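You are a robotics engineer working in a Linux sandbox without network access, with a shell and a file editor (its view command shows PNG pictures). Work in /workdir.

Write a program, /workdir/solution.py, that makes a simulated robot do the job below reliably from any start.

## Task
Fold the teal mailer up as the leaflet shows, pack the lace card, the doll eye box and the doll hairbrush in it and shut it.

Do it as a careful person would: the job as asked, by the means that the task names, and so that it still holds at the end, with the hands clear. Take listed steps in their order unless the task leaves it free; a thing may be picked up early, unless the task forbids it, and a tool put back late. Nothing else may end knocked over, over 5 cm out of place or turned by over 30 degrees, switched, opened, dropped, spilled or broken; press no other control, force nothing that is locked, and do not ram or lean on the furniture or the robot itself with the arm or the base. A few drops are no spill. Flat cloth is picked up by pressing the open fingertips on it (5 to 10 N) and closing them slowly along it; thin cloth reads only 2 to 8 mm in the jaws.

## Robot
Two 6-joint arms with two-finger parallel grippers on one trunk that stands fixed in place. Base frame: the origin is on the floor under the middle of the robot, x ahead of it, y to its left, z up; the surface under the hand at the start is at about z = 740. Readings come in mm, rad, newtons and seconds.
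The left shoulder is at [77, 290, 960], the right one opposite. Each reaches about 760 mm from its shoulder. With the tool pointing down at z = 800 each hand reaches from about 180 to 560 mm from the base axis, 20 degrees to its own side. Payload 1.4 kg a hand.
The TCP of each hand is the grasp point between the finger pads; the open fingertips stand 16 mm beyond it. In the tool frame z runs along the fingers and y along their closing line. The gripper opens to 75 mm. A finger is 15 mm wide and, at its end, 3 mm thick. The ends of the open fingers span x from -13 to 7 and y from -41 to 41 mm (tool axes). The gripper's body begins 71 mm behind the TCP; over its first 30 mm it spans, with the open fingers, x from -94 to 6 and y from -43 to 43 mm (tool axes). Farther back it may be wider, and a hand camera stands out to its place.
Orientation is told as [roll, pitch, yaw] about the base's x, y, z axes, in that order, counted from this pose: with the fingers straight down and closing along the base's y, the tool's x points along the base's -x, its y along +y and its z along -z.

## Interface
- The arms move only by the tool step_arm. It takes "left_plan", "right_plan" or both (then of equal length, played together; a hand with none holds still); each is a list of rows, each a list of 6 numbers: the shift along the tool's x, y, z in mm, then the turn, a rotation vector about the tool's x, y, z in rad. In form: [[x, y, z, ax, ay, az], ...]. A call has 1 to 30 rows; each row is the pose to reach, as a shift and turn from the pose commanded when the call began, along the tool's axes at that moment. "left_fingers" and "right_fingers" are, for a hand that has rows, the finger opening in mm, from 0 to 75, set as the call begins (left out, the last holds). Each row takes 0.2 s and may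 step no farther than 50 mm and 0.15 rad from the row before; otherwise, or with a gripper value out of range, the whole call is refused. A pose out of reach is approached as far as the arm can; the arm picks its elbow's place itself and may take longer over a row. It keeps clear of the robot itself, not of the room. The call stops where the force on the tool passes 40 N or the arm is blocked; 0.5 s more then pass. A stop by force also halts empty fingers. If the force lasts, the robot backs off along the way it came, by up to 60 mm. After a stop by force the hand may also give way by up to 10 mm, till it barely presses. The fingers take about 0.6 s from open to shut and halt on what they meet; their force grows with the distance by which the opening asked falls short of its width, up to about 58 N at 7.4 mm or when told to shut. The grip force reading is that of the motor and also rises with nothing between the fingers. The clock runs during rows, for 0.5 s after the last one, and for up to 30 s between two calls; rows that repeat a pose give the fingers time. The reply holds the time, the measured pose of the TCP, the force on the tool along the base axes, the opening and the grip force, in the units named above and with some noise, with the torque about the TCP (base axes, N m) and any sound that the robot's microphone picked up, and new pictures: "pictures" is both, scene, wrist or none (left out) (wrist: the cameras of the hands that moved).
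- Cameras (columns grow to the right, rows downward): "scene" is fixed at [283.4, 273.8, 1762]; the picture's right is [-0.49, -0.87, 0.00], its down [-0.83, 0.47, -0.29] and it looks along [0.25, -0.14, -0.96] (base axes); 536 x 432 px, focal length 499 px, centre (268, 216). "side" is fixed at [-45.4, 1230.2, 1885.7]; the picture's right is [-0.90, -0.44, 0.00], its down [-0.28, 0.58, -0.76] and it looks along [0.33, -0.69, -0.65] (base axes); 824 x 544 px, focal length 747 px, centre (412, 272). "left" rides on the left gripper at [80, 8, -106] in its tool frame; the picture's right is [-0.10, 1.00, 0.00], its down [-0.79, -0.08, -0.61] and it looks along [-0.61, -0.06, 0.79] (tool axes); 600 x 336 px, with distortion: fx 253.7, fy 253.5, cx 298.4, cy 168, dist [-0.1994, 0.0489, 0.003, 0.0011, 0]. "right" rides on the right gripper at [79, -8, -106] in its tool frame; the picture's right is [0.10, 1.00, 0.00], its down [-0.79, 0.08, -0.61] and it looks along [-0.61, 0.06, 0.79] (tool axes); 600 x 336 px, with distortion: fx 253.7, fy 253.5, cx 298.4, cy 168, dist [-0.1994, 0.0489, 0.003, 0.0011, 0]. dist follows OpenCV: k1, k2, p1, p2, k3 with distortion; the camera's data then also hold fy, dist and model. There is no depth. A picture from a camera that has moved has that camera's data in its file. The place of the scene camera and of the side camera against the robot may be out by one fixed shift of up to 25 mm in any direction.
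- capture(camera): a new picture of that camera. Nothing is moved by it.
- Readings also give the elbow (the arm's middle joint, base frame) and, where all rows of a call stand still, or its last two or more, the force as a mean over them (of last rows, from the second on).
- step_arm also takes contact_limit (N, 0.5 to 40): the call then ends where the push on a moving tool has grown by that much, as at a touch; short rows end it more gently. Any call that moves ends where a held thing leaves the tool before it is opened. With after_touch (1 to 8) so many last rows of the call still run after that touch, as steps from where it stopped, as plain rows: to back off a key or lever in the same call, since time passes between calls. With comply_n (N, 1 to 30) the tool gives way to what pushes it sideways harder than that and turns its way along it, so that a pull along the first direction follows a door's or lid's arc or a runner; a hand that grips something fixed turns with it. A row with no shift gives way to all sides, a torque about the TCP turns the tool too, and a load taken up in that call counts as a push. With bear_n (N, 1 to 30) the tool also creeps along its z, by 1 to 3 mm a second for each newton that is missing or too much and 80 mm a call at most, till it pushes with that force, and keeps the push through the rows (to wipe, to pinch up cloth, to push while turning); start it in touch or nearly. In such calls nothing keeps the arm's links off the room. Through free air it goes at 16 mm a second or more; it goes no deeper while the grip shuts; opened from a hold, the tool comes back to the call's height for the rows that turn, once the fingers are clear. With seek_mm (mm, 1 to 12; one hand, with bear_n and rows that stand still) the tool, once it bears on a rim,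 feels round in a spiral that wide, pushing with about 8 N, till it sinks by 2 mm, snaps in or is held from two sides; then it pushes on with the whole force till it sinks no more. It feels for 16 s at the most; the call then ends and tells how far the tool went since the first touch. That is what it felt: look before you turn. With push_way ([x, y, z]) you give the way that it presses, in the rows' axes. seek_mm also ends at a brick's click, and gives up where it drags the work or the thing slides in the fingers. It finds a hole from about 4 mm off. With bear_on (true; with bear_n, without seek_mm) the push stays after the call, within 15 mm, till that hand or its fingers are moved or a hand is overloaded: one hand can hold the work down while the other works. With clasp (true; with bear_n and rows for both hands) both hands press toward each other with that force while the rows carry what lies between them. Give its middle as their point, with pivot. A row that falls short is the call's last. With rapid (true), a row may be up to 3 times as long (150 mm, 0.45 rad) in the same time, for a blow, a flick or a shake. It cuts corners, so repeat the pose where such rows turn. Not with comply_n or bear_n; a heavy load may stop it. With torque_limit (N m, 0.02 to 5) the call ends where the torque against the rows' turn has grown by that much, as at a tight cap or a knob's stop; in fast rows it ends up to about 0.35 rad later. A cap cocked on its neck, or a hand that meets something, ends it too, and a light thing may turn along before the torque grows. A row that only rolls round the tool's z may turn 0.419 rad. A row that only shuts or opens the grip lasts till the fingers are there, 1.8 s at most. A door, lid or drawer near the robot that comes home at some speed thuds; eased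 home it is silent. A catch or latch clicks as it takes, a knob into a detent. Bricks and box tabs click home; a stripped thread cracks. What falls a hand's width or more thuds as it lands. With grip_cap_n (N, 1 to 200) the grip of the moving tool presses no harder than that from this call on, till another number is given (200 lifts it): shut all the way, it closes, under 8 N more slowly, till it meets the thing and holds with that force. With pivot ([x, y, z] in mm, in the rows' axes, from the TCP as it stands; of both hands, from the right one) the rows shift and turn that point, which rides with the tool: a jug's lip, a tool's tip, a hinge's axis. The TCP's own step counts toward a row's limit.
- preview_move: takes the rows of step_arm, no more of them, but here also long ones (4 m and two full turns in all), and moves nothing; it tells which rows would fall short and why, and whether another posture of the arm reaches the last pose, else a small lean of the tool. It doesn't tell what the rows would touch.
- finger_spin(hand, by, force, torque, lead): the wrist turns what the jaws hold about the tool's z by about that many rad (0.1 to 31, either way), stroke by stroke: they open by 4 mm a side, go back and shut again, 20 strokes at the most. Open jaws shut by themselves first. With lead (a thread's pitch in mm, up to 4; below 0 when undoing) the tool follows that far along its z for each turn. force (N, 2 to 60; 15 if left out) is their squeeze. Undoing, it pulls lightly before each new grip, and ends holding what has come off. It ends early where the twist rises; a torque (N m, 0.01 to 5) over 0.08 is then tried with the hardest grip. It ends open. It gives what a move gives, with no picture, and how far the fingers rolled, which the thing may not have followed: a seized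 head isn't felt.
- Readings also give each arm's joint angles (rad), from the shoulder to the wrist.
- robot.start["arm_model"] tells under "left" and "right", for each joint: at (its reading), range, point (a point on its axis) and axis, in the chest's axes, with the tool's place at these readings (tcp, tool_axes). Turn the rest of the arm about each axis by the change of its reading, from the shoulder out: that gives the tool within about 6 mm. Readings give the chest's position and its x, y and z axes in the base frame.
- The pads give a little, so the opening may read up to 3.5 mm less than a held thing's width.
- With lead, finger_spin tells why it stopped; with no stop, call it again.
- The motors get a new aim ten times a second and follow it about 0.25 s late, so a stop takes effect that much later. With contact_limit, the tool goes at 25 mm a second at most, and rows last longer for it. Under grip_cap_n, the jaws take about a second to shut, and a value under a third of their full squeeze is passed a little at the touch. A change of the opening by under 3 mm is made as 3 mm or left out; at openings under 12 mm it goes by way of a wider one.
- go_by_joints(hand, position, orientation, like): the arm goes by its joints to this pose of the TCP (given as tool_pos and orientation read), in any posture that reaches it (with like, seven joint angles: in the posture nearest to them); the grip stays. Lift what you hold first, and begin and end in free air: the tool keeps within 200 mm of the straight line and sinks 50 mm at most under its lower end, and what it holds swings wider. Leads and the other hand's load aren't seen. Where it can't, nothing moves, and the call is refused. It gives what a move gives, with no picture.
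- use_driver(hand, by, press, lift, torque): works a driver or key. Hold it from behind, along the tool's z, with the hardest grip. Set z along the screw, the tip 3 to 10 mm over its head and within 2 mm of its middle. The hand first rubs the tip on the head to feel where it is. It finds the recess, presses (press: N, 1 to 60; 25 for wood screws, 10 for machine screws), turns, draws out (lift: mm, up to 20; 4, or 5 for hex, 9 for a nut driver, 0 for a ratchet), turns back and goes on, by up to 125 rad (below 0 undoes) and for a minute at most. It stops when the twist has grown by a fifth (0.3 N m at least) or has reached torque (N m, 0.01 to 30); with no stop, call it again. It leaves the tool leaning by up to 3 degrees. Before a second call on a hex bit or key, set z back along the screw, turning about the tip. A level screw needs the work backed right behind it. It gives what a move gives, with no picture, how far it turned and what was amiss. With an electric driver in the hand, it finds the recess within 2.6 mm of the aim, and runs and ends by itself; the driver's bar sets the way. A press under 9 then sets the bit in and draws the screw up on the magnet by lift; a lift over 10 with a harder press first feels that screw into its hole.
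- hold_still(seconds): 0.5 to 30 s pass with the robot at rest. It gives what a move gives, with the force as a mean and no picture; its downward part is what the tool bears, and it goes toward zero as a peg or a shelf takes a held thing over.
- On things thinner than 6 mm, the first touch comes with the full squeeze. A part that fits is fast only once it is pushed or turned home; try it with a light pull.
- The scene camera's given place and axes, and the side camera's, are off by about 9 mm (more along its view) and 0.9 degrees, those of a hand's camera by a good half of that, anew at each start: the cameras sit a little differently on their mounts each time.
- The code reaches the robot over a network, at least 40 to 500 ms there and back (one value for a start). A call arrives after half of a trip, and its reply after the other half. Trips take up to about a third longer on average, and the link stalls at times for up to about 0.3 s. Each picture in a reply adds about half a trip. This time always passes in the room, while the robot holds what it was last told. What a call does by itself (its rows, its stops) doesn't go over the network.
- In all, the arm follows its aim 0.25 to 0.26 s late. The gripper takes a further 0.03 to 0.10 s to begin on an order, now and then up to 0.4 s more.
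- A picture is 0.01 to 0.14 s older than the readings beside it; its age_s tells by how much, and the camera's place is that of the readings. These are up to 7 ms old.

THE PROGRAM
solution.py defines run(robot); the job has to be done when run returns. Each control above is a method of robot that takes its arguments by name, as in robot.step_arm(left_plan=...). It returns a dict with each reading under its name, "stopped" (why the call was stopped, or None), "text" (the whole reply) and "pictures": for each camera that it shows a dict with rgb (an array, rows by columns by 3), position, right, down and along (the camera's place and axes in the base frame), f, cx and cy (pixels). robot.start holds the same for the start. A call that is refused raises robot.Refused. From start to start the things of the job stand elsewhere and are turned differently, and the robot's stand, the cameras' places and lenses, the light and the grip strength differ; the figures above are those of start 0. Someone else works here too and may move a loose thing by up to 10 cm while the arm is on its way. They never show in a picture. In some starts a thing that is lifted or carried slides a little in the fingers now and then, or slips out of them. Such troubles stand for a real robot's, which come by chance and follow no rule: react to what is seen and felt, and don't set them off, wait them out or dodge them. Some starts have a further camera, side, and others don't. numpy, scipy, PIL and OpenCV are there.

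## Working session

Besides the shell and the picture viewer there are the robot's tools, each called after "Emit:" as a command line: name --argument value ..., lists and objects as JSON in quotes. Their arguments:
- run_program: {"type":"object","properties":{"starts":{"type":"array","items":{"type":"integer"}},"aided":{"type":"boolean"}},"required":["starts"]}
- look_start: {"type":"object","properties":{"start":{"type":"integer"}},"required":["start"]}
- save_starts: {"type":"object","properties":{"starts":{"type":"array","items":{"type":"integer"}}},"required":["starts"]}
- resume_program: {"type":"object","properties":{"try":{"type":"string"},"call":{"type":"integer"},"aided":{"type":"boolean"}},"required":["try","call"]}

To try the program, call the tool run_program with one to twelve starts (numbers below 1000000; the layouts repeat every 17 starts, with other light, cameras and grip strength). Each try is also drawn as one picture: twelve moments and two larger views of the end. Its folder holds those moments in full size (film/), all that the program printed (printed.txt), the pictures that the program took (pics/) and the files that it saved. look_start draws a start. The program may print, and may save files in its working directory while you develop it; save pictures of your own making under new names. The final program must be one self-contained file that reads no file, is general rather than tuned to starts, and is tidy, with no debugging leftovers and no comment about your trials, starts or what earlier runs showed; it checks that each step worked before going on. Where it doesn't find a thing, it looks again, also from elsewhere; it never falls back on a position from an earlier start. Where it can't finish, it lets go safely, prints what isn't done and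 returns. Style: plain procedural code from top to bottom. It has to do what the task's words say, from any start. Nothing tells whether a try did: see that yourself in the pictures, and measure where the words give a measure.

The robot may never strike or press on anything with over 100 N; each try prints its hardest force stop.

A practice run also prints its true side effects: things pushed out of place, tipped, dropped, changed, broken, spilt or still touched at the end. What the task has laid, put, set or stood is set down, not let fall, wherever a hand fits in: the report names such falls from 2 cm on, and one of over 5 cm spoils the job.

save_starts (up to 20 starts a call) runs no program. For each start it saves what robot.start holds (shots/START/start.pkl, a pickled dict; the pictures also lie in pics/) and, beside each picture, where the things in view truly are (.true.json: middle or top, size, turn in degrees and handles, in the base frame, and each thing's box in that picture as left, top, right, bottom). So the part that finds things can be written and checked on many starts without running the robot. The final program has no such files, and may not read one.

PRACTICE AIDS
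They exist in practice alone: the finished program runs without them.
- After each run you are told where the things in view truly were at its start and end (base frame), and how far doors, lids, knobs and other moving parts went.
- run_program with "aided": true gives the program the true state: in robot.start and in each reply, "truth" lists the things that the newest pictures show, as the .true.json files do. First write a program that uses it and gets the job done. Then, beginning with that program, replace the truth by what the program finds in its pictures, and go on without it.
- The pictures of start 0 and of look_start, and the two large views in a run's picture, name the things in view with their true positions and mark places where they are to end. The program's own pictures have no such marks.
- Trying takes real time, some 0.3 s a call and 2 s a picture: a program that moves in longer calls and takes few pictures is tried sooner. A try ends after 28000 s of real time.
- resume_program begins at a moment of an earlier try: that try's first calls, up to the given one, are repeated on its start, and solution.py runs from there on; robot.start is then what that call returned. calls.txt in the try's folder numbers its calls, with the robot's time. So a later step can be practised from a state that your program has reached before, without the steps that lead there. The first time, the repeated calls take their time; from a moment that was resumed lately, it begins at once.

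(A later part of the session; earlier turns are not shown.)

```bash
cd /workdir && cat mk.sh && wc -l src/*.py dev/*.py && cat src/a_math.py src/b_arm.py
```

```text
#!/bin/bash
cd /workdir; cat src/*.py dev/harness.py "$@" > solution.py; python3 -m py_compile solution.py
   84 src/a_math.py
  203 src/b_arm.py
   89 src/c_mailer.py
  219 src/d_vision.py
   56 src/e_start.py
   18 src/f_hand.py
   37 dev/bot.py
   20 dev/e1.py
    9 dev/e2.py
   12 dev/e3.py
   17 dev/e4.py
   67 dev/fit0.py
   30 dev/fit1.py
   64 dev/fit2.py
   38 dev/harness.py
   43 dev/kin.py
   15 dev/show.py
   23 dev/util.py
 1044 total
"""Folds a roll-end mailer with two arms, packs three things in it and shuts it.

Lengths are in mm and poses are 4 x 4 matrices in the world frame, in which the table top is z = TABLE.
"""
from types import SimpleNamespace

import cv2
import numpy as np
from scipy.ndimage import map_coordinates
from scipy.spatial.transform import Rotation

TABLE = 740.0
HANDS = ("left", "right")
S = SimpleNamespace()


class Trouble(Exception):
    """A step has failed for good."""


# ---------------------------------------------------------------- geometry

DOWN = np.diag([-1.0, 1.0, -1.0])
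UP = np.array([0.0, 0.0, 1.0])


def vec(*x):
    return np.array(x[0] if len(x) == 1 else x, float)


def unit(v):
    v = np.asarray(v, float)
    return v / (np.linalg.norm(v, axis=-1, keepdims=True) + 1e-12)


def turn(rotvec):
    return cv2.Rodrigues(np.asarray(rotvec, float))[0]


def rotvec_of(R):
    return Rotation.from_matrix(R).as_rotvec()


def frame(R, p):
    M = np.eye(4)
    M[:3, :3], M[:3, 3] = R, p
    return M


def inverse(M):
    return frame(M[:3, :3].T, -M[:3, :3].T @ M[:3, 3])


def apply(M, X):
    return np.asarray(X, float) @ M[:3, :3].T + M[:3, 3]


def nudge(x):
    """The pose of a shift x[:3] and a turn x[3:6]."""
    return frame(turn(x[3:6]), x[:3])


def twist_of(M):
    return np.r_[M[:3, 3], rotvec_of(M[:3, :3])]


def on_table(x, y, yaw, z=TABLE):
    return frame(turn([0, 0, yaw]), [x, y, z])


def squared_up(R):
    u, _, v = np.linalg.svd(R)
    return u @ v


def wrap(angle, period=2 * np.pi):
    return (angle + period / 2) % period - period / 2


def jacobian(f, x, steps):
    r = f(x)
    return r, np.stack([(f(x + np.eye(len(x))[i] * s) - r) / s for i, s in enumerate(steps)], 1)


# ---------------------------------------------------------------- the arms' model

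JOINTS = [0, 1, 3, 4, 5, 6]
CHEST = vec(0, 0, 960)
TIP = vec(-0.7, 0, 16)
STIFFNESS = vec(80, 80, 80, 10, 10, 10)
FRICTION = vec(4, 14.5, 11, 9, 7, 8) / 1000
# What is estimated for an arm, as (expected, spread): joint offsets, flex under weight (rad per N m),
# backlash, the place of its base and the place of its camera on the mount.
ARM_GUESS = np.r_[np.zeros(6), vec(0, 0.75, 2.5, 9, 9, 0) / 1000, vec(3, 1.2, 1, 0.8, 1.6, 0.7) / 1000, np.zeros(12)]
ARM_SPREAD = np.r_[vec(10, 15, 15, 20, 25, 45) / 1000, vec(0.01, 0.5, 1, 3, 5, 0.01) / 1000, np.full(6, 0.001),
                   [1, 1, 1, 0.002, 0.002, 0.002], [4, 4, 8, 0.007, 0.007, 0.007]]


def read_pose(reply, hand):
    return frame(Rotation.from_euler("xyz", reply[hand + "_orientation"]).as_matrix() @ DOWN, reply[hand + "_tool_pos"])


def camera_pose(picture):
    return frame(squared_up(vec([picture["right"], picture["down"], picture["along"]]).T), picture["position"])


def make_arm(start, hand):
    model = start["arm_model"][hand]
    arm = SimpleNamespace(
        at=vec(model["at"])[JOINTS], limits=vec(model["range"])[JOINTS], axes=unit(vec(model["axis"])[JOINTS]),
        points=vec(model["point"])[JOINTS] + CHEST, home=frame(squared_up(vec(model["tool_axes"]).T), model["tcp"] + CHEST),
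        mount=inverse(read_pose(start, hand)) @ camera_pose(start["pictures"][hand]),
        errors=ARM_GUESS.copy(), commanded=read_pose(start, hand), opening=start[hand + "_grip_width"])
    arm.q, arm.aim, arm.way, arm.push = arm.at.copy(), arm.at.copy(), np.zeros(6), np.zeros(3)
    return arm


def forward(arm, q):
    """The TCP's pose as the motors read it, with each joint's axis and a point on it."""
    M, axes, points = np.eye(4), np.zeros((6, 3)), np.zeros((6, 3))
    for i in range(6):
        axes[i], points[i] = M[:3, :3] @ arm.axes[i], M[:3, :3] @ arm.points[i] + M[:3, 3]
        R = turn(arm.axes[i] * (q[i] - arm.at[i]))
        M = M @ frame(R, arm.points[i] - R @ arm.points[i])
    return M @ arm.home, axes, points


def solve_joints(arm, goal, q):
    """Joint angles near q for a pose as the motors read it, and how far they miss it."""
    weights, q = vec(1, 1, 1, 200, 200, 200), np.array(q)
    for _ in range(60):
        M, axes, points = forward(arm, q)
        miss = np.r_[goal[:3, 3] - M[:3, 3], rotvec_of(goal[:3, :3] @ M[:3, :3].T)] * weights
        if np.linalg.norm(miss) < 0.02:
            break
        Jm = np.vstack([np.cross(axes, M[:3, 3] - points).T, axes.T]) * weights[:, None]
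        step = np.linalg.solve(Jm.T @ Jm + 20 * np.eye(6), Jm.T @ miss)
        q = np.clip(q + step * min(1, 0.4 / (abs(step).max() + 1e-12)), *arm.limits.T)
    return q, np.linalg.norm(miss)


def weight_torques(arm, q):
    M, axes, points = forward(arm, q)
    links = [(1.47, 2, points[1:3].mean(0)), (0.98, 3, points[2:4].mean(0)), (0.47, 4, points[3:5].mean(0)),
             (0.4, 5, points[5]), (0.7, 6, apply(M, [-44, 0, -90]))]
    lever = np.stack([axes[:, 1], -axes[:, 0], np.zeros(6)], 1)
    torques = np.zeros(6)
    for mass, n, middle in links:
        torques[:n] += 9.81e-3 * mass * ((middle - points[:n]) * lever[:n]).sum(1)
    return torques


def base_pose(arm, errors, stand):
    foot = frame(np.eye(3), arm.points[0])
    chest = frame(np.eye(3), CHEST)
    return chest @ nudge(stand) @ inverse(chest) @ foot @ nudge(errors[18:24]) @ inverse(foot)


def link_angles(errors, q, way, torques):
    return q + errors[:6] + errors[6:12] * torques - errors[12:18] * way


def true_pose(hand):
    """Where the TCP really is, by the last readings."""
    arm = S.arms[hand]
    q = link_angles(arm.errors, arm.q, arm.way, weight_torques(arm, arm.q))
    return base_pose(arm, arm.errors, S.stand) @ forward(arm, q)[0]


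def true_mount(arm):
    return arm.mount @ nudge(arm.errors[24:30])


def motor_angles(hand, goal, near):
    """The motor angles, backlash aside, that bring the TCP to a true pose, and how far they miss it."""
    arm = S.arms[hand]
    q, miss = solve_joints(arm, inverse(base_pose(arm, arm.errors, S.stand)) @ goal, near + arm.errors[:6])
    q = q - arm.errors[:6] - arm.errors[6:12] * weight_torques(arm, q)
    return q, miss + 200 * np.abs(q - np.clip(q, *arm.limits.T)).sum()


# ---------------------------------------------------------------- moving

def call(name, **arguments):
    """Runs a control of the robot and keeps its readings."""
    reply = getattr(S.robot, name)(**arguments)
    if "left_tool_pos" in reply:
        S.reply = reply
        for hand, arm in S.arms.items():
            arm.q = solve_joints(arm, read_pose(reply, hand), vec(reply[hand + "_joint angles"])[JOINTS])[0]
            arm.way = np.clip((arm.aim - arm.q) / (0.5 * FRICTION), -1, 1)
    return reply


def between(A, B, step, angle=0.1):
    """Even poses from A (left out) to B."""
    w, d = rotvec_of(B[:3, :3] @ A[:3, :3].T), B[:3, 3] - A[:3, 3]
    n = int(max(1, np.ceil(np.linalg.norm(d) / step), np.ceil(np.linalg.norm(w) / angle)))
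    return [frame(turn(w * i / n) @ A[:3, :3], A[:3, 3] + d * i / n) for i in range(1, n + 1)]


def send(aims, fingers=None, **options):
    """Plays lists of motor aims, one list a hand, in as many calls as they need."""
    count = max(len(a) for a in aims.values())
    poses = {hand: [] for hand in aims}
    for i in range(count):
        legs = {hand: (poses[hand][-1] if poses[hand] else S.arms[hand].commanded,
                       forward(S.arms[hand], a[min(i, len(a) - 1)])[0]) for hand, a in aims.items()}
        n = max(len(between(A, B, 48, 0.145)) for A, B in legs.values())
        for hand, (A, B) in legs.items():
            w, d = rotvec_of(B[:3, :3] @ A[:3, :3].T), B[:3, 3] - A[:3, 3]
            poses[hand] += [frame(turn(w * k / n) @ A[:3, :3], A[:3, 3] + d * k / n) for k in range(1, n + 1)]
    for first in range(0, len(next(iter(poses.values()))), 30):
        arguments = dict(options)
        for hand in aims:
            arm, part = S.arms[hand], poses[hand][first:first + 30]
            arguments[hand + "_plan"] = [twist_of(inverse(arm.commanded) @ P).tolist() for P in part]
            arm.commanded, arm.aim = part[-1], solve_joints(arm, part[-1], aims[hand][-1])[0]
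            if fingers and fingers.get(hand) is not None:
                arguments[hand + "_fingers"] = arm.opening = float(fingers[hand])
        reply = call("step_arm", **arguments)
        if reply["stopped"]:
            for hand in aims:
                S.arms[hand].commanded, S.arms[hand].aim = read_pose(reply, hand), S.arms[hand].q.copy()
            break
    return reply


def aims_along(hand, path, pushes):
    """Motor aims that lead the TCP through true poses in spite of friction and backlash, exerting these forces."""
    arm = S.arms[hand]
    lash = arm.errors[12:18]
    before, way, aims = arm.q - lash * arm.way, arm.way.copy(), []
    for pose, force in zip(path, pushes):
        q, miss = motor_angles(hand, pose, before)
        if miss > 3:
            raise Trouble(f"the {hand} hand cannot reach {pose[:3, 3].round()}")
        way = np.clip(way + (q - before) / 0.0012, -1, 1)
        M, axes, points = forward(arm, q)
        torques = np.cross(axes, apply(M, TIP) - points) @ force / 1000
        aims.append(np.clip(q + way * (FRICTION + lash) + torques / STIFFNESS, *arm.limits.T))
        before = q
    arm.goal, arm.push = path[-1], pushes[-1]
    return aims


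def rows_to(hand, poses, step, push):
    """Poses and forces, row by row, of straight lines through poses; push (N) is one force for all or one for each."""
    arm, path, pushes = S.arms[hand], [], []
    last, last_force = arm.goal, arm.push
    for pose, force in zip(poses, np.broadcast_to(np.zeros(3) if push is None else push, (len(poses), 3))):
        leg = between(last, pose, step, min(0.13, 0.03 + step / 200))
        leg += [pose] * (int(np.linalg.norm(force - last_force) / 2) - len(leg))
        path += leg
        pushes += list(np.linspace(last_force, force, len(leg) + 1)[1:])
        last, last_force = pose, force
    return path, pushes


def follow(hand, poses, step=20, fingers=None, push=None, rest=1):
    """Moves in straight lines through true poses, step mm to a row."""
    path, pushes = rows_to(hand, poses, step, push)
    return send({hand: aims_along(hand, path + path[-1:] * rest, pushes + pushes[-1:] * rest)}, {hand: fingers})


def settle(hand, within=0.8):
    """Works off what is left between the hand and its goal in free air."""
    arm = S.arms[hand]
    for _ in range(4):
        if np.linalg.norm(true_pose(hand)[:3, 3] - arm.goal[:3, 3]) < within:
            break
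        short = motor_angles(hand, arm.goal, arm.q)[0] - (arm.q - arm.errors[12:18] * arm.way)
        pushing = np.sign(short) * (arm.aim - arm.q) > 0.5 * FRICTION
        aim = np.where(pushing, arm.aim + short, arm.q + short + 0.85 * np.sign(short) * FRICTION)
        send({hand: [np.where(abs(short) > 0.001, aim, arm.aim)] * 2})


def jump(hand, pose):
    """Goes to a true pose by the joints, which also makes the commanded pose known."""
    arm = S.arms[hand]
    q = motor_angles(hand, pose, arm.q)[0]
    arm.commanded, arm.aim, arm.goal = forward(arm, q)[0], q, pose
    angles = Rotation.from_matrix(arm.commanded[:3, :3] @ DOWN).as_euler("xyz")
    return call("go_by_joints", hand=hand, position=arm.commanded[:3, 3].tolist(), orientation=angles.tolist(),
                like=np.insert(q, 2, 0).tolist())
```

```bash
cd /workdir && cat src/c_mailer.py src/d_vision.py
```

```text
# ---------------------------------------------------------------- the mailer's model
# The mailer's frame lies on the table under the middle of its floor: u runs to the lid, v to the left.

CARD = 2.8
HALF_DEPTH, HALF_WIDTH, WALL = 61.5, 98.0, 73.0
SIDES = {"left": 1, "right": -1}


def make_panels():
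    """Each panel as it lies in the flat blank: its parent, a point on its crease, its way from there, its outline."""
    def both(half):
        return half + [(u, -v) for u, v in half[::-1]]

    ear = [(62.8, 94.5), (131.7, 94.5), (129.5, 127), (115.8, 151.5), (68, 151.5), (63.5, 149)]
    rows = [("floor", None, (0, 0), (1, 0), both([(-61.5, 98), (61.5, 98)])),
            ("front", "floor", (-61.5, 0), (-1, 0), both([(-61.5, 94.5), (-133.8, 94.5), (-133.8, 11), (-127, 8), (-123, 2)])),
            ("back", "floor", (61.5, 0), (1, 0), both([(61.5, 94.5), (134.5, 94.5)])),
            ("lid", "back", (134.5, 0), (1, 0), both([(134.5, 87), (253, 87)])),
            ("tuck", "lid", (253, 0), (1, 0), both([(253, 81.8), (300.4, 81.6), (312.5, 76.1), (318.8, 64.2)]))]
    sided = [("front ear", "front", 94.5, [(-u, v) for u, v in ear]), ("back ear", "back", 94.5, ear),
             ("wing", "lid", 87, [(135.5, 87), (246, 87), (223.7, 149.9), (186.8, 149.9), (169.8, 138.1), (153.1, 123.1), (142, 107.4)]),
             ("outer", "floor", 98, [(-62.3, 98), (62.3, 98), (62.3, 171), (-62.3, 171)]),
             ("top", "{} outer", 171, [(-58.5, 171), (58.5, 171), (58.2, 178), (-58.2, 178)]),
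             ("inner", "{} top", 178, [(-58.2, 178), (58.2, 178), (55.2, 248.2), (-55.2, 248.2)])]
    for side, s in SIDES.items():
        rows += [(f"{side} {name}", parent.format(side), (0, s * crease), (0, s), [(u, s * v) for u, v in outline])
                 for name, parent, crease, outline in sided]
    panels = {}
    for name, parent, crease, way, outline in rows:
        outline = vec(outline)
        if cv2.contourArea(outline.astype(np.float32), True) < 0:
            outline = outline[::-1]
        panels[name] = SimpleNamespace(parent=parent, crease=vec(*crease, CARD / 2), axis=np.cross([*way, 0], UP), outline=outline)
    return panels


PANELS = make_panels()
FOLDS = list(PANELS)[1:]


def make_mailer(x, y, yaw):
    return SimpleNamespace(place=vec(x, y, yaw), angles=dict.fromkeys(FOLDS, 0.0))


def panel_poses(mailer):
    """For each panel, the pose that takes its points in the flat blank to the world. Angles are in degrees."""
    poses = {"floor": on_table(*mailer.place)}
    for name in FOLDS:
        panel = PANELS[name]
        R = turn(panel.axis * np.radians(mailer.angles[name]))
        poses[name] = poses[panel.parent] @ frame(R, panel.crease - R @ panel.crease)
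    return poses


def inside(outline, points):
    a, b = outline, np.roll(outline, -1, 0)
    x, y = points[:, :1], points[:, 1:2]
    crossing = (a[:, 1] > y) != (b[:, 1] > y)
    return (crossing & (x < a[:, 0] + (y - a[:, 1]) * (b[:, 0] - a[:, 0]) / (b[:, 1] - a[:, 1] + 1e-12))).sum(1) % 2 == 1


def make_rims():
    """Points along the panels' outlines: (panel's number, place, outward normal)."""
    rows = []
    for number, panel in enumerate(PANELS.values()):
        for a, b in zip(panel.outline, np.roll(panel.outline, -1, 0)):
            length, (du, dv) = np.linalg.norm(b - a), unit(b - a)
            if length > 10:
                rows += [(number, *(a + (b - a) * t / length), 0, dv, -du, 0) for t in np.linspace(3, length - 3, int(length / 5))]
    rows = vec(rows)
    return rows[:, 0].astype(int), rows[:, 1:4], rows[:, 4:7]


RIM_PANEL, RIM_POINT, RIM_NORMAL = make_rims()


def ray_hits(poses, eye, points):
    """For rays from the eye through the points: the share of the way at which each meets each panel (else inf)."""
    shares = np.full((len(points), len(PANELS)), np.inf)
    for number, (name, panel) in enumerate(PANELS.items()):
        back = inverse(poses[name])
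        e, p = apply(back, eye), apply(back, points)
        face = CARD if e[2] > CARD / 2 else 0.0
        share = (e[2] - face) / (e[2] - p[:, 2] + 1e-12)
        hit = (share > 0) & inside(panel.outline, e + share[:, None] * (p - e))
        shares[hit, number] = share[hit]
    return shares


# ---------------------------------------------------------------- seeing

# A finger's edges as its camera sees them (tool frame, y from the finger's inner face).
FINGER_CORNERS = vec([[9.32, 2.24, 8.31], [9.34, 7.37, -20.41], [9.78, 21.58, -48.43],
                      [10.83, -0.86, 12.37], [-2.44, -1.52, 10.53], [-43.19, 0.97, -34.16]])


def project(picture, camera, points):
    local = (np.asarray(points, float) - camera[:3, 3]) @ camera[:3, :3]
    depth = np.maximum(local[..., 2], 1e-3)
    x, y = np.clip(local[..., 0] / depth, -9, 9), np.clip(local[..., 1] / depth, -9, 9)
    if "dist" in picture:
        k1, k2, p1, p2, k3 = picture["dist"]
        r = x * x + y * y
        grow = 1 + r * (k1 + r * (k2 + r * k3))
        x, y = x * grow + 2 * p1 * x * y + p2 * (r + 2 * x * x), y * grow + p1 * (r + 2 * y * y) + 2 * p2 * x * y
    return np.stack([picture["f"] * x + picture["cx"], picture.get("fy", picture["f"]) * y + picture["cy"]], -1)


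def take_view(name):
    """A new picture, with what is known of its camera's place."""
    view = SimpleNamespace(name=name, picture=call("capture", camera=name)["pictures"][name])
    rgb = view.picture["rgb"].astype(np.float32)
    view.teal, view.bright = (rgb[..., 1] + rgb[..., 2]) / 2 - rgb[..., 0], rgb[..., 1]
    if name in HANDS:
        arm = S.arms[name]
        view.q, view.way, view.opening = arm.q.copy(), arm.way.copy(), S.reply[name + "_grip_width"]
        view.torques = weight_torques(arm, arm.q)
        view.camera = true_pose(name) @ true_mount(arm)
    else:
        view.camera = S.fixed_cameras.setdefault(name, camera_pose(view.picture))
    return view


def from_above(view, image, corner, size, z=TABLE, pitch=2.0):
    """An image of the view laid on a level plane; its rows run along x and its columns along y from the corner."""
    x, y = np.meshgrid(*[corner[i] + np.arange(0, size[i], pitch) for i in (0, 1)], indexing="ij")
    pixels = project(view.picture, view.camera, np.stack([x, y, np.full_like(x, z)], -1)).astype(np.float32)
    return cv2.remap(image, pixels[..., 0], pixels[..., 1], cv2.INTER_LINEAR)


def profiles(image, pixels, normals, reach):
    offsets = np.arange(-reach - 5, reach + 5.01, 0.5)
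    at = pixels[:, None] + offsets[None, :, None] * normals[:, None]
    return offsets, map_coordinates(image, [at[..., 1], at[..., 0]], order=1, cval=np.nan)


def step_place(offsets, values, best):
    """The middle of the fall in each profile around its sample number best + 10."""
    falls, rows, near = np.nan_to_num(values[:, :-2] - values[:, 2:]), np.arange(len(best)), np.arange(-4, 5)
    weights = np.clip(falls[rows[:, None], best[:, None] + 9 + near], 0, None)
    weights = np.clip(weights - 0.3 * weights.max(1, keepdims=True), 0, None)
    return offsets[best + 10] + 0.5 * (weights @ near) / (weights.sum(1) + 1e-9)


def picture_normals(view, camera, points, tangents, outward):
    pixels = project(view.picture, camera, points)
    along = unit(project(view.picture, camera, points + 0.3 * tangents) - pixels)
    normals = np.c_[along[:, 1], -along[:, 0]]
    return pixels, normals * np.sign(((project(view.picture, camera, points + 0.3 * outward) - pixels) * normals).sum(1))[:, None]


def find_rims(view, camera, mailer, reach):
    """Where the mailer's silhouette lies in a picture, within reach pixels of where the model has it."""
    poses, eye = panel_poses(mailer), camera[:3, 3]
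    stack = vec(list(poses.values()))[RIM_PANEL]
    R, origin = stack[:, :3, :3], stack[:, :3, 3]
    flat = RIM_POINT + UP * CARD * (((eye - origin) * R[:, :, 2]).sum(1) > CARD / 2)[:, None]
    points, outward = np.einsum("nij,nj->ni", R, flat) + origin, np.einsum("nij,nj->ni", R, RIM_NORMAL)
    tangents, sight = np.cross(outward, R[:, :, 2]), points - eye
    across = unit(np.cross(tangents, sight))
    across *= np.sign((across * outward).sum(1))[:, None]
    pixel = np.linalg.norm(sight, axis=1, keepdims=True) / view.picture["f"]
    keep = (ray_hits(poses, eye, points - 0.3 * outward).min(1) > 0.985) & (unit(sight) @ camera[:3, 2] > 0.47)
    keep &= abs((unit(sight) * R[:, :, 2]).sum(1)) > 0.12
    for gap in (1.0, 3.5):
        keep &= np.isinf(ray_hits(poses, eye, points + across * pixel * gap).min(1))
    pixels, normals = picture_normals(view, camera, points[keep], tangents[keep], outward[keep])
    offsets, teal = profiles(view.teal, pixels, normals, reach)
    bright = np.nan_to_num(profiles(view.bright, pixels, normals, reach)[1])
    fall = np.nan_to_num(teal[:, :-4] - teal[:, 4:], nan=-1)[:, 8:-8]
    inner, outer = teal[:, 5:-15], teal[:, 20:]
    fall[~((bright[:, 20:] > 62) & (outer < 0.45 * inner) & (inner > 0.22 * bright[:, 5:-15]))] = -1
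    best = (fall / (1 + (offsets[10:-10] / (2 * reach)) ** 2)).argmax(1)
    found = fall[np.arange(len(best)), best] > 9
    seen = pixels + step_place(offsets, teal, best)[:, None] * normals
    return SimpleNamespace(panel=RIM_PANEL[keep][found], flat=flat[keep][found], seen=seen[found], normals=normals[found],
                           expected=RIM_PANEL[keep])


def rim_misses(view, camera, poses, rims):
    stack = poses[rims.panel]
    points = np.einsum("nij,nj->ni", stack[:, :3, :3], rims.flat) + stack[:, :3, 3]
    return ((project(view.picture, camera, points) - rims.seen) * rims.normals).sum(1)


def fit_pose(pose, find, misses, spread, reaches):
    """Refines a camera's pose by edges; gives it with the information (inverse covariance) that the edges hold."""
    x, information, good = np.zeros(6), np.zeros((6, 6)), 0
    for reach in reaches:
        edges = find(pose @ nudge(x), reach)
        if len(edges.seen) < 12:
            return pose, np.zeros((6, 6)), 0
        for _ in range(4):
            r, Jm = jacobian(lambda y: misses(pose @ nudge(y), edges), x, spread * 1e-3)
            weights = 1 / (1 + (r / (reach / 7)) ** 2) / (reach / 4) ** 2
            information = Jm.T @ (Jm * weights[:, None])
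            x = x - np.linalg.solve(information + np.diag(spread ** -2.0), Jm.T @ (weights * r) + x / spread ** 2)
        good = int((abs(r) < 0.6).sum())
    return pose @ nudge(x), information, good


def locate_camera(view, mailer, spread, reaches):
    poses = vec(list(panel_poses(mailer).values()))
    return fit_pose(view.camera, lambda camera, reach: find_rims(view, camera, mailer, reach),
                    lambda camera, rims: rim_misses(view, camera, poses, rims), spread, reaches)


def find_fingers(view, mount, reach):
    """Where the fingers' edges lie in a hand's picture, within reach pixels of where this mount has them."""
    lines = [(0, 1, 8, (0, 1, 0)), (1, 2, 8, (0, 1, 0)), (0, 3, 1, (0, 0, 1))]
    if view.opening > 20:
        lines += [(3, 4, 3, (0, -1, 0)), (4, 5, 8, (0, -1, 0))]
    rows = []
    for a, b, count, outward in lines:
        along = FINGER_CORNERS[b] - FINGER_CORNERS[a]
        for t in np.linspace(0, 1, count + 2)[1:-1]:
            rows += [vec([FINGER_CORNERS[a] + t * along + (0, view.opening / 2, 0), unit(along), outward]) * (1, s, 1) for s in (-1, 1)]
    points, tangents, outward = vec(rows).transpose(1, 0, 2)
    pixels, normals = picture_normals(view, mount, points, tangents, outward)
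    offsets, bright = profiles(view.bright, pixels, normals, reach)
    level = np.log(np.nan_to_num(bright) + 25)
    rise = np.where(bright[:, 6:-14] < 75, (level[:, 4:] - level[:, :-4])[:, 8:-8], 0)
    best = rise.argmax(1)
    found = rise[np.arange(len(best)), best] > 0.3
    seen = pixels + step_place(offsets, -bright, best)[:, None] * normals
    return SimpleNamespace(points=points[found], seen=seen[found], normals=normals[found])


def locate_mount(view):
    arm = S.arms[view.name]
    return fit_pose(true_mount(arm), lambda mount, reach: find_fingers(view, mount, reach),
                    lambda mount, e: ((project(view.picture, mount, e.points) - e.seen) * e.normals).sum(1),
                    ARM_SPREAD[24:], (20, 12, 6, 3, 3))


def search_blank(views):
    """The place (x, y, yaw) at which the flat blank best covers the teal on the table, and the share covered."""
    corner, size, pitch = vec(-150, -800), (1400, 1600), 5.0
    teal = sum(from_above(v, (v.teal > 0.25 * v.bright + 4).astype(np.float32), corner, size, pitch=pitch) for v in views)
    score, best = np.where(teal > 0.5, 1.0, -0.15).astype(np.float32), (-np.inf, None)
    for yaw in np.radians(np.arange(-180, 180, 3)):
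        shape = np.zeros((141, 141), np.float32)
        for panel in PANELS.values():
            cells = (panel.outline @ turn([0, 0, yaw])[:2, :2].T / pitch + 70)[:, ::-1]
            cv2.fillPoly(shape, [np.round(cells).astype(np.int32)], 1.0)
        rim = cv2.dilate(shape, np.ones((9, 9))) - shape
        _, value, _, (column, row) = cv2.minMaxLoc(cv2.matchTemplate(score, shape - rim, cv2.TM_CCORR) / shape.sum())
        if value > best[0]:
            best = value, vec(*(corner + pitch * (vec(row, column) + 70)), yaw)
    return best[1], best[0]


# ---------------------------------------------------------------- calibrating

STAND_SPREAD = vec(6, 6, 15, 0.02, 0.02, 0.01)
FIXED_SPREAD = vec(18, 18, 25, 0.016, 0.016, 0.016)
POSE_NOISE = vec(0.3, 0.3, 0.3, 0.0012, 0.0012, 0.0012)


def whitener(information, noise):
    """A matrix that scales a pose's miss to unit spread, given the edges' information and the model's own noise."""
    covariance = np.linalg.inv(information + np.diag((300 * noise) ** -2.0)) + np.diag(noise ** 2)
    return np.linalg.cholesky(np.linalg.inv(covariance)).T


def add_sighting(view, wide):
    """Keeps where a hand's camera stood against the flat blank and against its own fingers."""
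    spread = vec(12, 12, 12, 0.04, 0.04, 0.04) if wide else vec(5, 5, 5, 0.015, 0.015, 0.015)
    camera, information, good = locate_camera(view, S.mailer, spread, (36, 24, 14, 8, 4, 3, 3) if wide else (16, 8, 4, 3, 3))
    mount, mount_information, mount_good = locate_mount(view)
    if good < 60:
        return False
    S.sightings.append(SimpleNamespace(
        hand=view.name, q=view.q, way=view.way, torques=view.torques, stay=len(S.stays) - 1,
        camera=inverse(on_table(*S.mailer.place)) @ camera, white=whitener(information, POSE_NOISE),
        mount=mount, mount_white=whitener(mount_information * (mount_good > 20), 5 * POSE_NOISE)))
    return True


def calibrate():
    """Fits both arms' errors, the stand's and the blank's places to all sightings so far."""
    def misses(x, sighting):
        arm = S.arms[sighting.hand]
        errors, stand, place = x[:30], x[30:36], x[36:]
        mount = arm.mount @ nudge(errors[24:])
        tool = base_pose(arm, errors, stand) @ forward(arm, link_angles(errors, sighting.q, sighting.way, sighting.torques))[0]
        return np.r_[sighting.white @ twist_of(inverse(on_table(*place) @ sighting.camera) @ tool @ mount),
                     sighting.mount_white @ twist_of(inverse(sighting.mount) @ mount)]

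    x = np.r_[S.arms["left"].errors, S.arms["right"].errors, S.stand, np.ravel(S.stays)]
    guess = np.r_[ARM_GUESS, ARM_GUESS, np.zeros(6), np.ravel(S.stays)]
    spread = np.r_[ARM_SPREAD, ARM_SPREAD, STAND_SPREAD, [40, 40, 0.2] * len(S.stays)]
    for _ in range(3):
        normal, slope, sizes = np.diag(spread ** -2.0), (x - guess) / spread ** 2, []
        for sighting in S.sightings:
            used = np.r_[30 * HANDS.index(sighting.hand) + np.arange(30), 60:66, 66 + 3 * sighting.stay + np.arange(3)]
            r, Jm = jacobian(lambda y: misses(y, sighting), x[used], spread[used] * 1e-3)
            weights = np.repeat([1 / (1 + (part ** 2).sum() / 40) for part in (r[:6], r[6:])], 6)
            normal[np.ix_(used, used)] += Jm.T @ (Jm * weights[:, None])
            slope[used] += Jm.T @ (weights * r)
            sizes.append((np.linalg.norm(r[:6]), np.linalg.norm(r[6:])))
        x = x - np.linalg.solve(normal, slope)
    S.arms["left"].errors, S.arms["right"].errors, S.stand = x[:30], x[30:60], x[60:66]
    S.stays = list(x[66:].reshape(-1, 3))
    S.mailer.place = S.stays[-1].copy()
    return vec(sizes)
```

```bash
cd /workdir && cat src/e_start.py src/f_hand.py dev/harness.py dev/e4.py dev/e2.py dev/show.py dev/util.py
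```

```text
# ---------------------------------------------------------------- getting ready

PARKED = {hand: frame(turn([0, 0, 0.5 * s]) @ DOWN, [230, 430 * s, 1020]) for hand, s in SIDES.items()}


def begin(robot):
    S.robot, S.reply, S.stand = robot, robot.start, np.zeros(6)
    S.arms = {hand: make_arm(robot.start, hand) for hand in HANDS}
    S.fixed_cameras, S.sightings, S.stays = {}, [], []
    for hand in HANDS:
        here = read_pose(robot.start, hand)
        jump(hand, frame(here[:3, :3], [*here[:2, 3], max(here[2, 3], 1000)]))
        follow(hand, [PARKED[hand]], step=45)


def viewpoints(hand, count, seed):
    """Varied poses of a hand from which its camera sees much of the blank, in a short order."""
    arm, random, chosen = S.arms[hand], np.random.default_rng(seed), []
    middle = apply(on_table(*S.mailer.place), [40, 0, 0])
    for _ in range(300 * count):
        place = middle + random.uniform((-130, -200, 70), (60, 200, 190))
        heading = np.arctan2(*(place - arm.points[0])[1::-1])
        R = turn([0, 0, heading + random.uniform(-1.6, 1.6)]) @ turn([*random.uniform(-0.6, 0.6, 2), 0]) @ DOWN
        pose = frame(R, place)
        eye, sight = apply(pose, [80, 0, -106]), R @ vec(-0.4, 0, 0.9)
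        if sight[2] > -0.65 or np.linalg.norm(eye + sight * (TABLE - eye[2]) / sight[2] - middle) > 110:
            continue
        if min(eye[0], place[0]) < 210 or place[0] > 560:
            continue
        q, miss = motor_angles(hand, pose, arm.q)
        if miss < 0.5 and min((q - arm.limits[:, 0]).min(), (arm.limits[:, 1] - q).min()) > 0.15:
            chosen.append((q, pose))
        if len(chosen) == count:
            break
    return sorted(chosen, key=lambda c: c[0][5])


def swing(hand, q, fingers=None):
    """Moves by the joints to these motor angles."""
    arm = S.arms[hand]
    n = int(np.ceil(max(abs(q - arm.q) / vec(0.08, 0.08, 0.08, 0.12, 0.12, 0.14)))) + 1
    send({hand: [arm.q + (q - arm.q) * min(i / n, 1) for i in range(1, n + 3)]}, {hand: fingers})
    arm.goal = true_pose(hand)


def learn_arm(hand, count, seed=0):
    """Looks at the flat blank from many poses and calibrates the arm by it."""
    for number, (q, _) in enumerate(viewpoints(hand, count, seed)):
        swing(hand, q, fingers=75 * (number % 2))
        call("hold_still", seconds=0.5)
        known = sum(s.hand == hand for s in S.sightings)
        if add_sighting(take_view(hand), wide=known < 4) and known in (0, 1, 3):
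            calibrate()
    return calibrate()


# ---------------------------------------------------------------- placing the fingertips

def attitude(pointing, camera_side):
    """The tool's axes for fingers that point one way, with the hand's camera (tool x) toward another."""
    z = unit(pointing)
    x = unit(camera_side - z * np.dot(camera_side, z))
    return vec([x, np.cross(z, x), z]).T


def leaning(way, degrees):
    """Pointing down, and by so many degrees along a level way."""
    return unit(way) * np.sin(np.radians(degrees)) - UP * np.cos(np.radians(degrees))


def tip_at(R, point, tip=TIP):
    return frame(R, vec(point) - R @ tip)


# ---- development harness (not part of the final program)
import pickle, os, time, json
np.set_printoptions(precision=1, suppress=True, linewidth=200)
LOG=[]; NCALL=[0]; TRUTH={}
_call=call
def call(name,**a):
    r=_call(name,**a); NCALL[0]+=1
    for t in r.get('truth',[]): TRUTH[t['name'].replace('teal mailer ','')]=dict(t,n=NCALL[0])
    if r.get('stopped'): print('STOPPED',NCALL[0],r['stopped'])
    for l in r['text'].split('\n'):
        if any(w in l.lower() for w in('sound','click','thud','heard')): print('  SOUND',NCALL[0],l)
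    LOG.append(dict(n=NCALL[0],name=name,r={k:v for k,v in r.items() if k!='pictures'},true={h:true_pose(h) for h in HANDS},q={h:S.arms[h].q.copy() for h in HANDS},aim={h:S.arms[h].aim.copy() for h in HANDS},goal={h:getattr(S.arms[h],'goal',None) for h in HANDS}))
    return r
_take=take_view; VIEWS=[]
def take_view(name):
    v=_take(name); v.n=NCALL[0]; v.truth={k:t for k,t in TRUTH.items() if t['n']==NCALL[0]}
    import copy
    w=copy.copy(v); del w.teal,w.bright; w.mailer=copy.deepcopy(getattr(S,'mailer',None)); w.hands={h:true_pose(h) for h in HANDS}; w.qs={h:S.arms[h].q.copy() for h in HANDS}; w.openings={h:S.reply[h+'_grip_width'] for h in HANDS}; VIEWS.append(w); return v
def checkpoint(name):
    call('hold_still',seconds=0.5)
    d={k:v for k,v in vars(S).items() if k!='robot'}
    pickle.dump((d,NCALL[0]),open(f'ck_{name}.pkl','wb')); print('CHECKPOINT',name,'call',NCALL[0],'t',S.reply['time_s'])
def restore(robot,run,name):
    import glob
    d,n=pickle.load(open(glob.glob(f'/workdir/runs/{run:03d}_*/ck_{name}.pkl')[0],'rb')); vars(S).update(d); S.robot=robot; NCALL[0]=n
    for a in S.arms.values(): a.push=getattr(a,'push',np.zeros(3))
    if abs(robot.start['time_s']-S.reply['time_s'])>.3: print('TIME MISMATCH',robot.start['time_s'],S.reply['time_s'])
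    print('resumed; off by',[np.abs(vec(robot.start[h+'_tool_pos'])-S.reply[h+'_tool_pos']).max().round(2) for h in HANDS])
def angles(cams=('scene',),only=None):
    n0=NCALL[0]
    for c in cams: take_view(c)
    m=TRUTH.get('teal mailer',{})
    return f"[{NCALL[0]}] {m.get('centre')} {m.get('yaw')} tilt {m.get('tilt')} "+' '.join(f"{k}={t['now']:.0f}" for k,t in sorted(TRUTH.items()) if 'now' in t and t['n']>n0 and abs(t['now'])>.5)
def dump(): pickle.dump(dict(log=LOG,views=VIEWS,S={k:v for k,v in vars(S).items() if k!='robot'}),open('log.pkl','wb'))
def run(robot):
    t=time.time()
    try: main(robot)
    finally: dump(); print('real',round(time.time()-t),'cpu',round(time.process_time()))
def main(robot):
    restore(robot,4,'cal')
    B=on_table(*S.mailer.place); U,V=B[:3,0],B[:3,1]; W=lambda *p:apply(B,p)
    h='left'
    for u,v,hinge,phi,w,F,amax,phi2,hu in [(0,248.2,175,0,0,8,80,0,0),(92,151.5,94.5,0,0,8,60,0,55),(-92,151.5,94.5,0,0,8,40,35,-80),(0,248.2,175,0,0,8,30,40,0)]:
        R=attitude(-UP,-U)
        follow('right',[tip_at(R,W(hu,-70,30))],step=40,fingers=0); follow('right',[tip_at(R,W(hu,-70,6))],step=10); follow('right',[tip_at(R,W(hu,-70,2))]*2,step=2,push=[0*UP,-12*UP])
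        R=attitude(leaning(-V,phi),-U); c=vec(-.7,w/2 if w else -3.3,16); hz=(3.3 if w else 6.6)*np.sin(np.radians(phi))
        follow(h,[tip_at(R,W(u,v+10,80),c)],step=40,fingers=w); follow(h,[tip_at(R,W(u,v+10,8),c)],step=15); settle(h)
        follow(h,[tip_at(R,W(u,v+6,hz),c)],step=2,push=-.5*UP)
        rep=lambda s:print(s,apply(inverse(B)@true_pose(h),c),S.reply[h+'_contact_force'],angles((h,)))
        follow(h,[tip_at(R,W(u,v,hz),c)]*2,step=2,push=[-1.5*UP,-F*V-1.5*UP]); rep('edge')
        L=v-hinge
        aa=np.radians(np.linspace(0,amax,12)[1:])
        follow(h,[tip_at(attitude(leaning(-V,phi+(phi2-phi)*a/aa[-1]),-U),W(u,hinge+L*np.cos(a),hz+L*np.sin(a)),c) for a in aa],step=10,push=[-F*(V*np.cos(a)+UP*np.sin(a))+.5*UP for a in aa]); rep(amax)
        G=S.arms[h].goal.copy(); G[:3,3]+=V*20+UP*10; follow(h,[G],step=5); G=G.copy(); G[:3,3]+=V*50+UP*20; follow(h,[G]); rep('free')
        R=attitude(-UP,-U); follow('right',[tip_at(R,W(hu,-70,30))],step=10)
def main(robot):
    begin(robot)
    place,score=search_blank([take_view('scene')]); print(place,score)
    S.mailer=make_mailer(*place); S.stays=[place]
    for h in HANDS:
        print(learn_arm(h,12).T); follow(h,[PARKED[h]],step=45)
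    for h in HANDS: e=S.arms[h].errors; print(e[:18]*1000,e[18:21],e[21:24]*1000,e[24:27],e[27:]*1000)
    print(S.stand[:3],S.stand[3:]*1000,S.mailer.place[:2],np.degrees(S.mailer.place[2]))
    checkpoint('cal')
import sys; sys.path.insert(0,'/workdir/dev')
from util import *
if __name__=='__main__':
    # show.py run cols scale crop(x0,y0,x1,y1|-) n | lo-hi[:cam] ...
    V=load(sys.argv[1])['views']; cols=int(sys.argv[2]); sc=float(sys.argv[3]); crop=sys.argv[4]; ims=[]
    for a in sys.argv[5:]:
        r=a.split(':'); lo,hi=map(int,(r[0].split('-')*2)[:2])
        for v in V:
            if lo<=v.n<=hi and (len(r)<2 or v.name in r[1]):
                im=v.picture['rgb']
                if v.name in('left','right'): im=im[::-1,::-1]
                if crop!='-': x0,y0,x1,y1=map(int,crop.split(',')); im=im[y0:y1,x0:x1]
                im=cv2.resize(im,None,fx=sc,fy=sc,interpolation=cv2.INTER_CUBIC if sc>1 else cv2.INTER_AREA); im=(255*(im/255)**.8).astype(np.uint8)
                cv2.putText(im,f'{v.n} {v.name}',(3,14),0,.5,(255,255,0),1); ims.append(im)
    wr('a',grid(ims,cols))
import sys; sys.path.insert(0,'/workdir/dev')
from kin import *
import glob
def load(n,start=None):
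    d=sorted(glob.glob(f'/workdir/runs/{int(n):03d}_*'))[0]
    return pickle.load(open(d+'/log.pkl','rb'))
def proj(p,C,X):
    Y=(np.asarray(X,float)-C[:3,3])@C[:3,:3]; z=np.maximum(Y[...,2],1e-3); x=Y[...,0]/z; y=Y[...,1]/z
    if 'dist' in p:
        k1,k2,p1,p2,k3=p['dist']; r=x*x+y*y; f=1+r*(k1+r*(k2+r*k3))
        x,y=x*f+2*p1*x*y+p2*(r+2*x*x),y*f+p1*(r+2*y*y)+2*p2*x*y
    return np.stack([p['f']*x+p['cx'],p.get('fy',p['f'])*y+p['cy']],-1)
def rect(p,C,B,ur=(-160,350),vr=(-270,270),s=2,z=0):
    u,v=np.meshgrid(np.arange(ur[1],ur[0],-1/s),np.arange(vr[1],vr[0],-1/s),indexing='ij')
    X=np.stack([u,v,u*0+z],-1)@B[:3,:3].T+B[:3,3]
    m=proj(p,C,X).astype(np.float32)
    return cv2.remap(p['rgb'],m[...,0],m[...,1],cv2.INTER_CUBIC)
def wr(n,im): cv2.imwrite('/workdir/tmp/'+n+'.png',np.ascontiguousarray(im[...,::-1]))
def grid(ims,c):
    h=max(i.shape[0] for i in ims); w=max(i.shape[1] for i in ims)
    ims=[np.pad(i,((0,h-i.shape[0]),(0,w-i.shape[1]),(0,0))) for i in ims]
    while len(ims)%c: ims.append(ims[0]*0)
    return np.vstack([np.hstack(ims[i:i+c]) for i in range(0,len(ims),c)])
```

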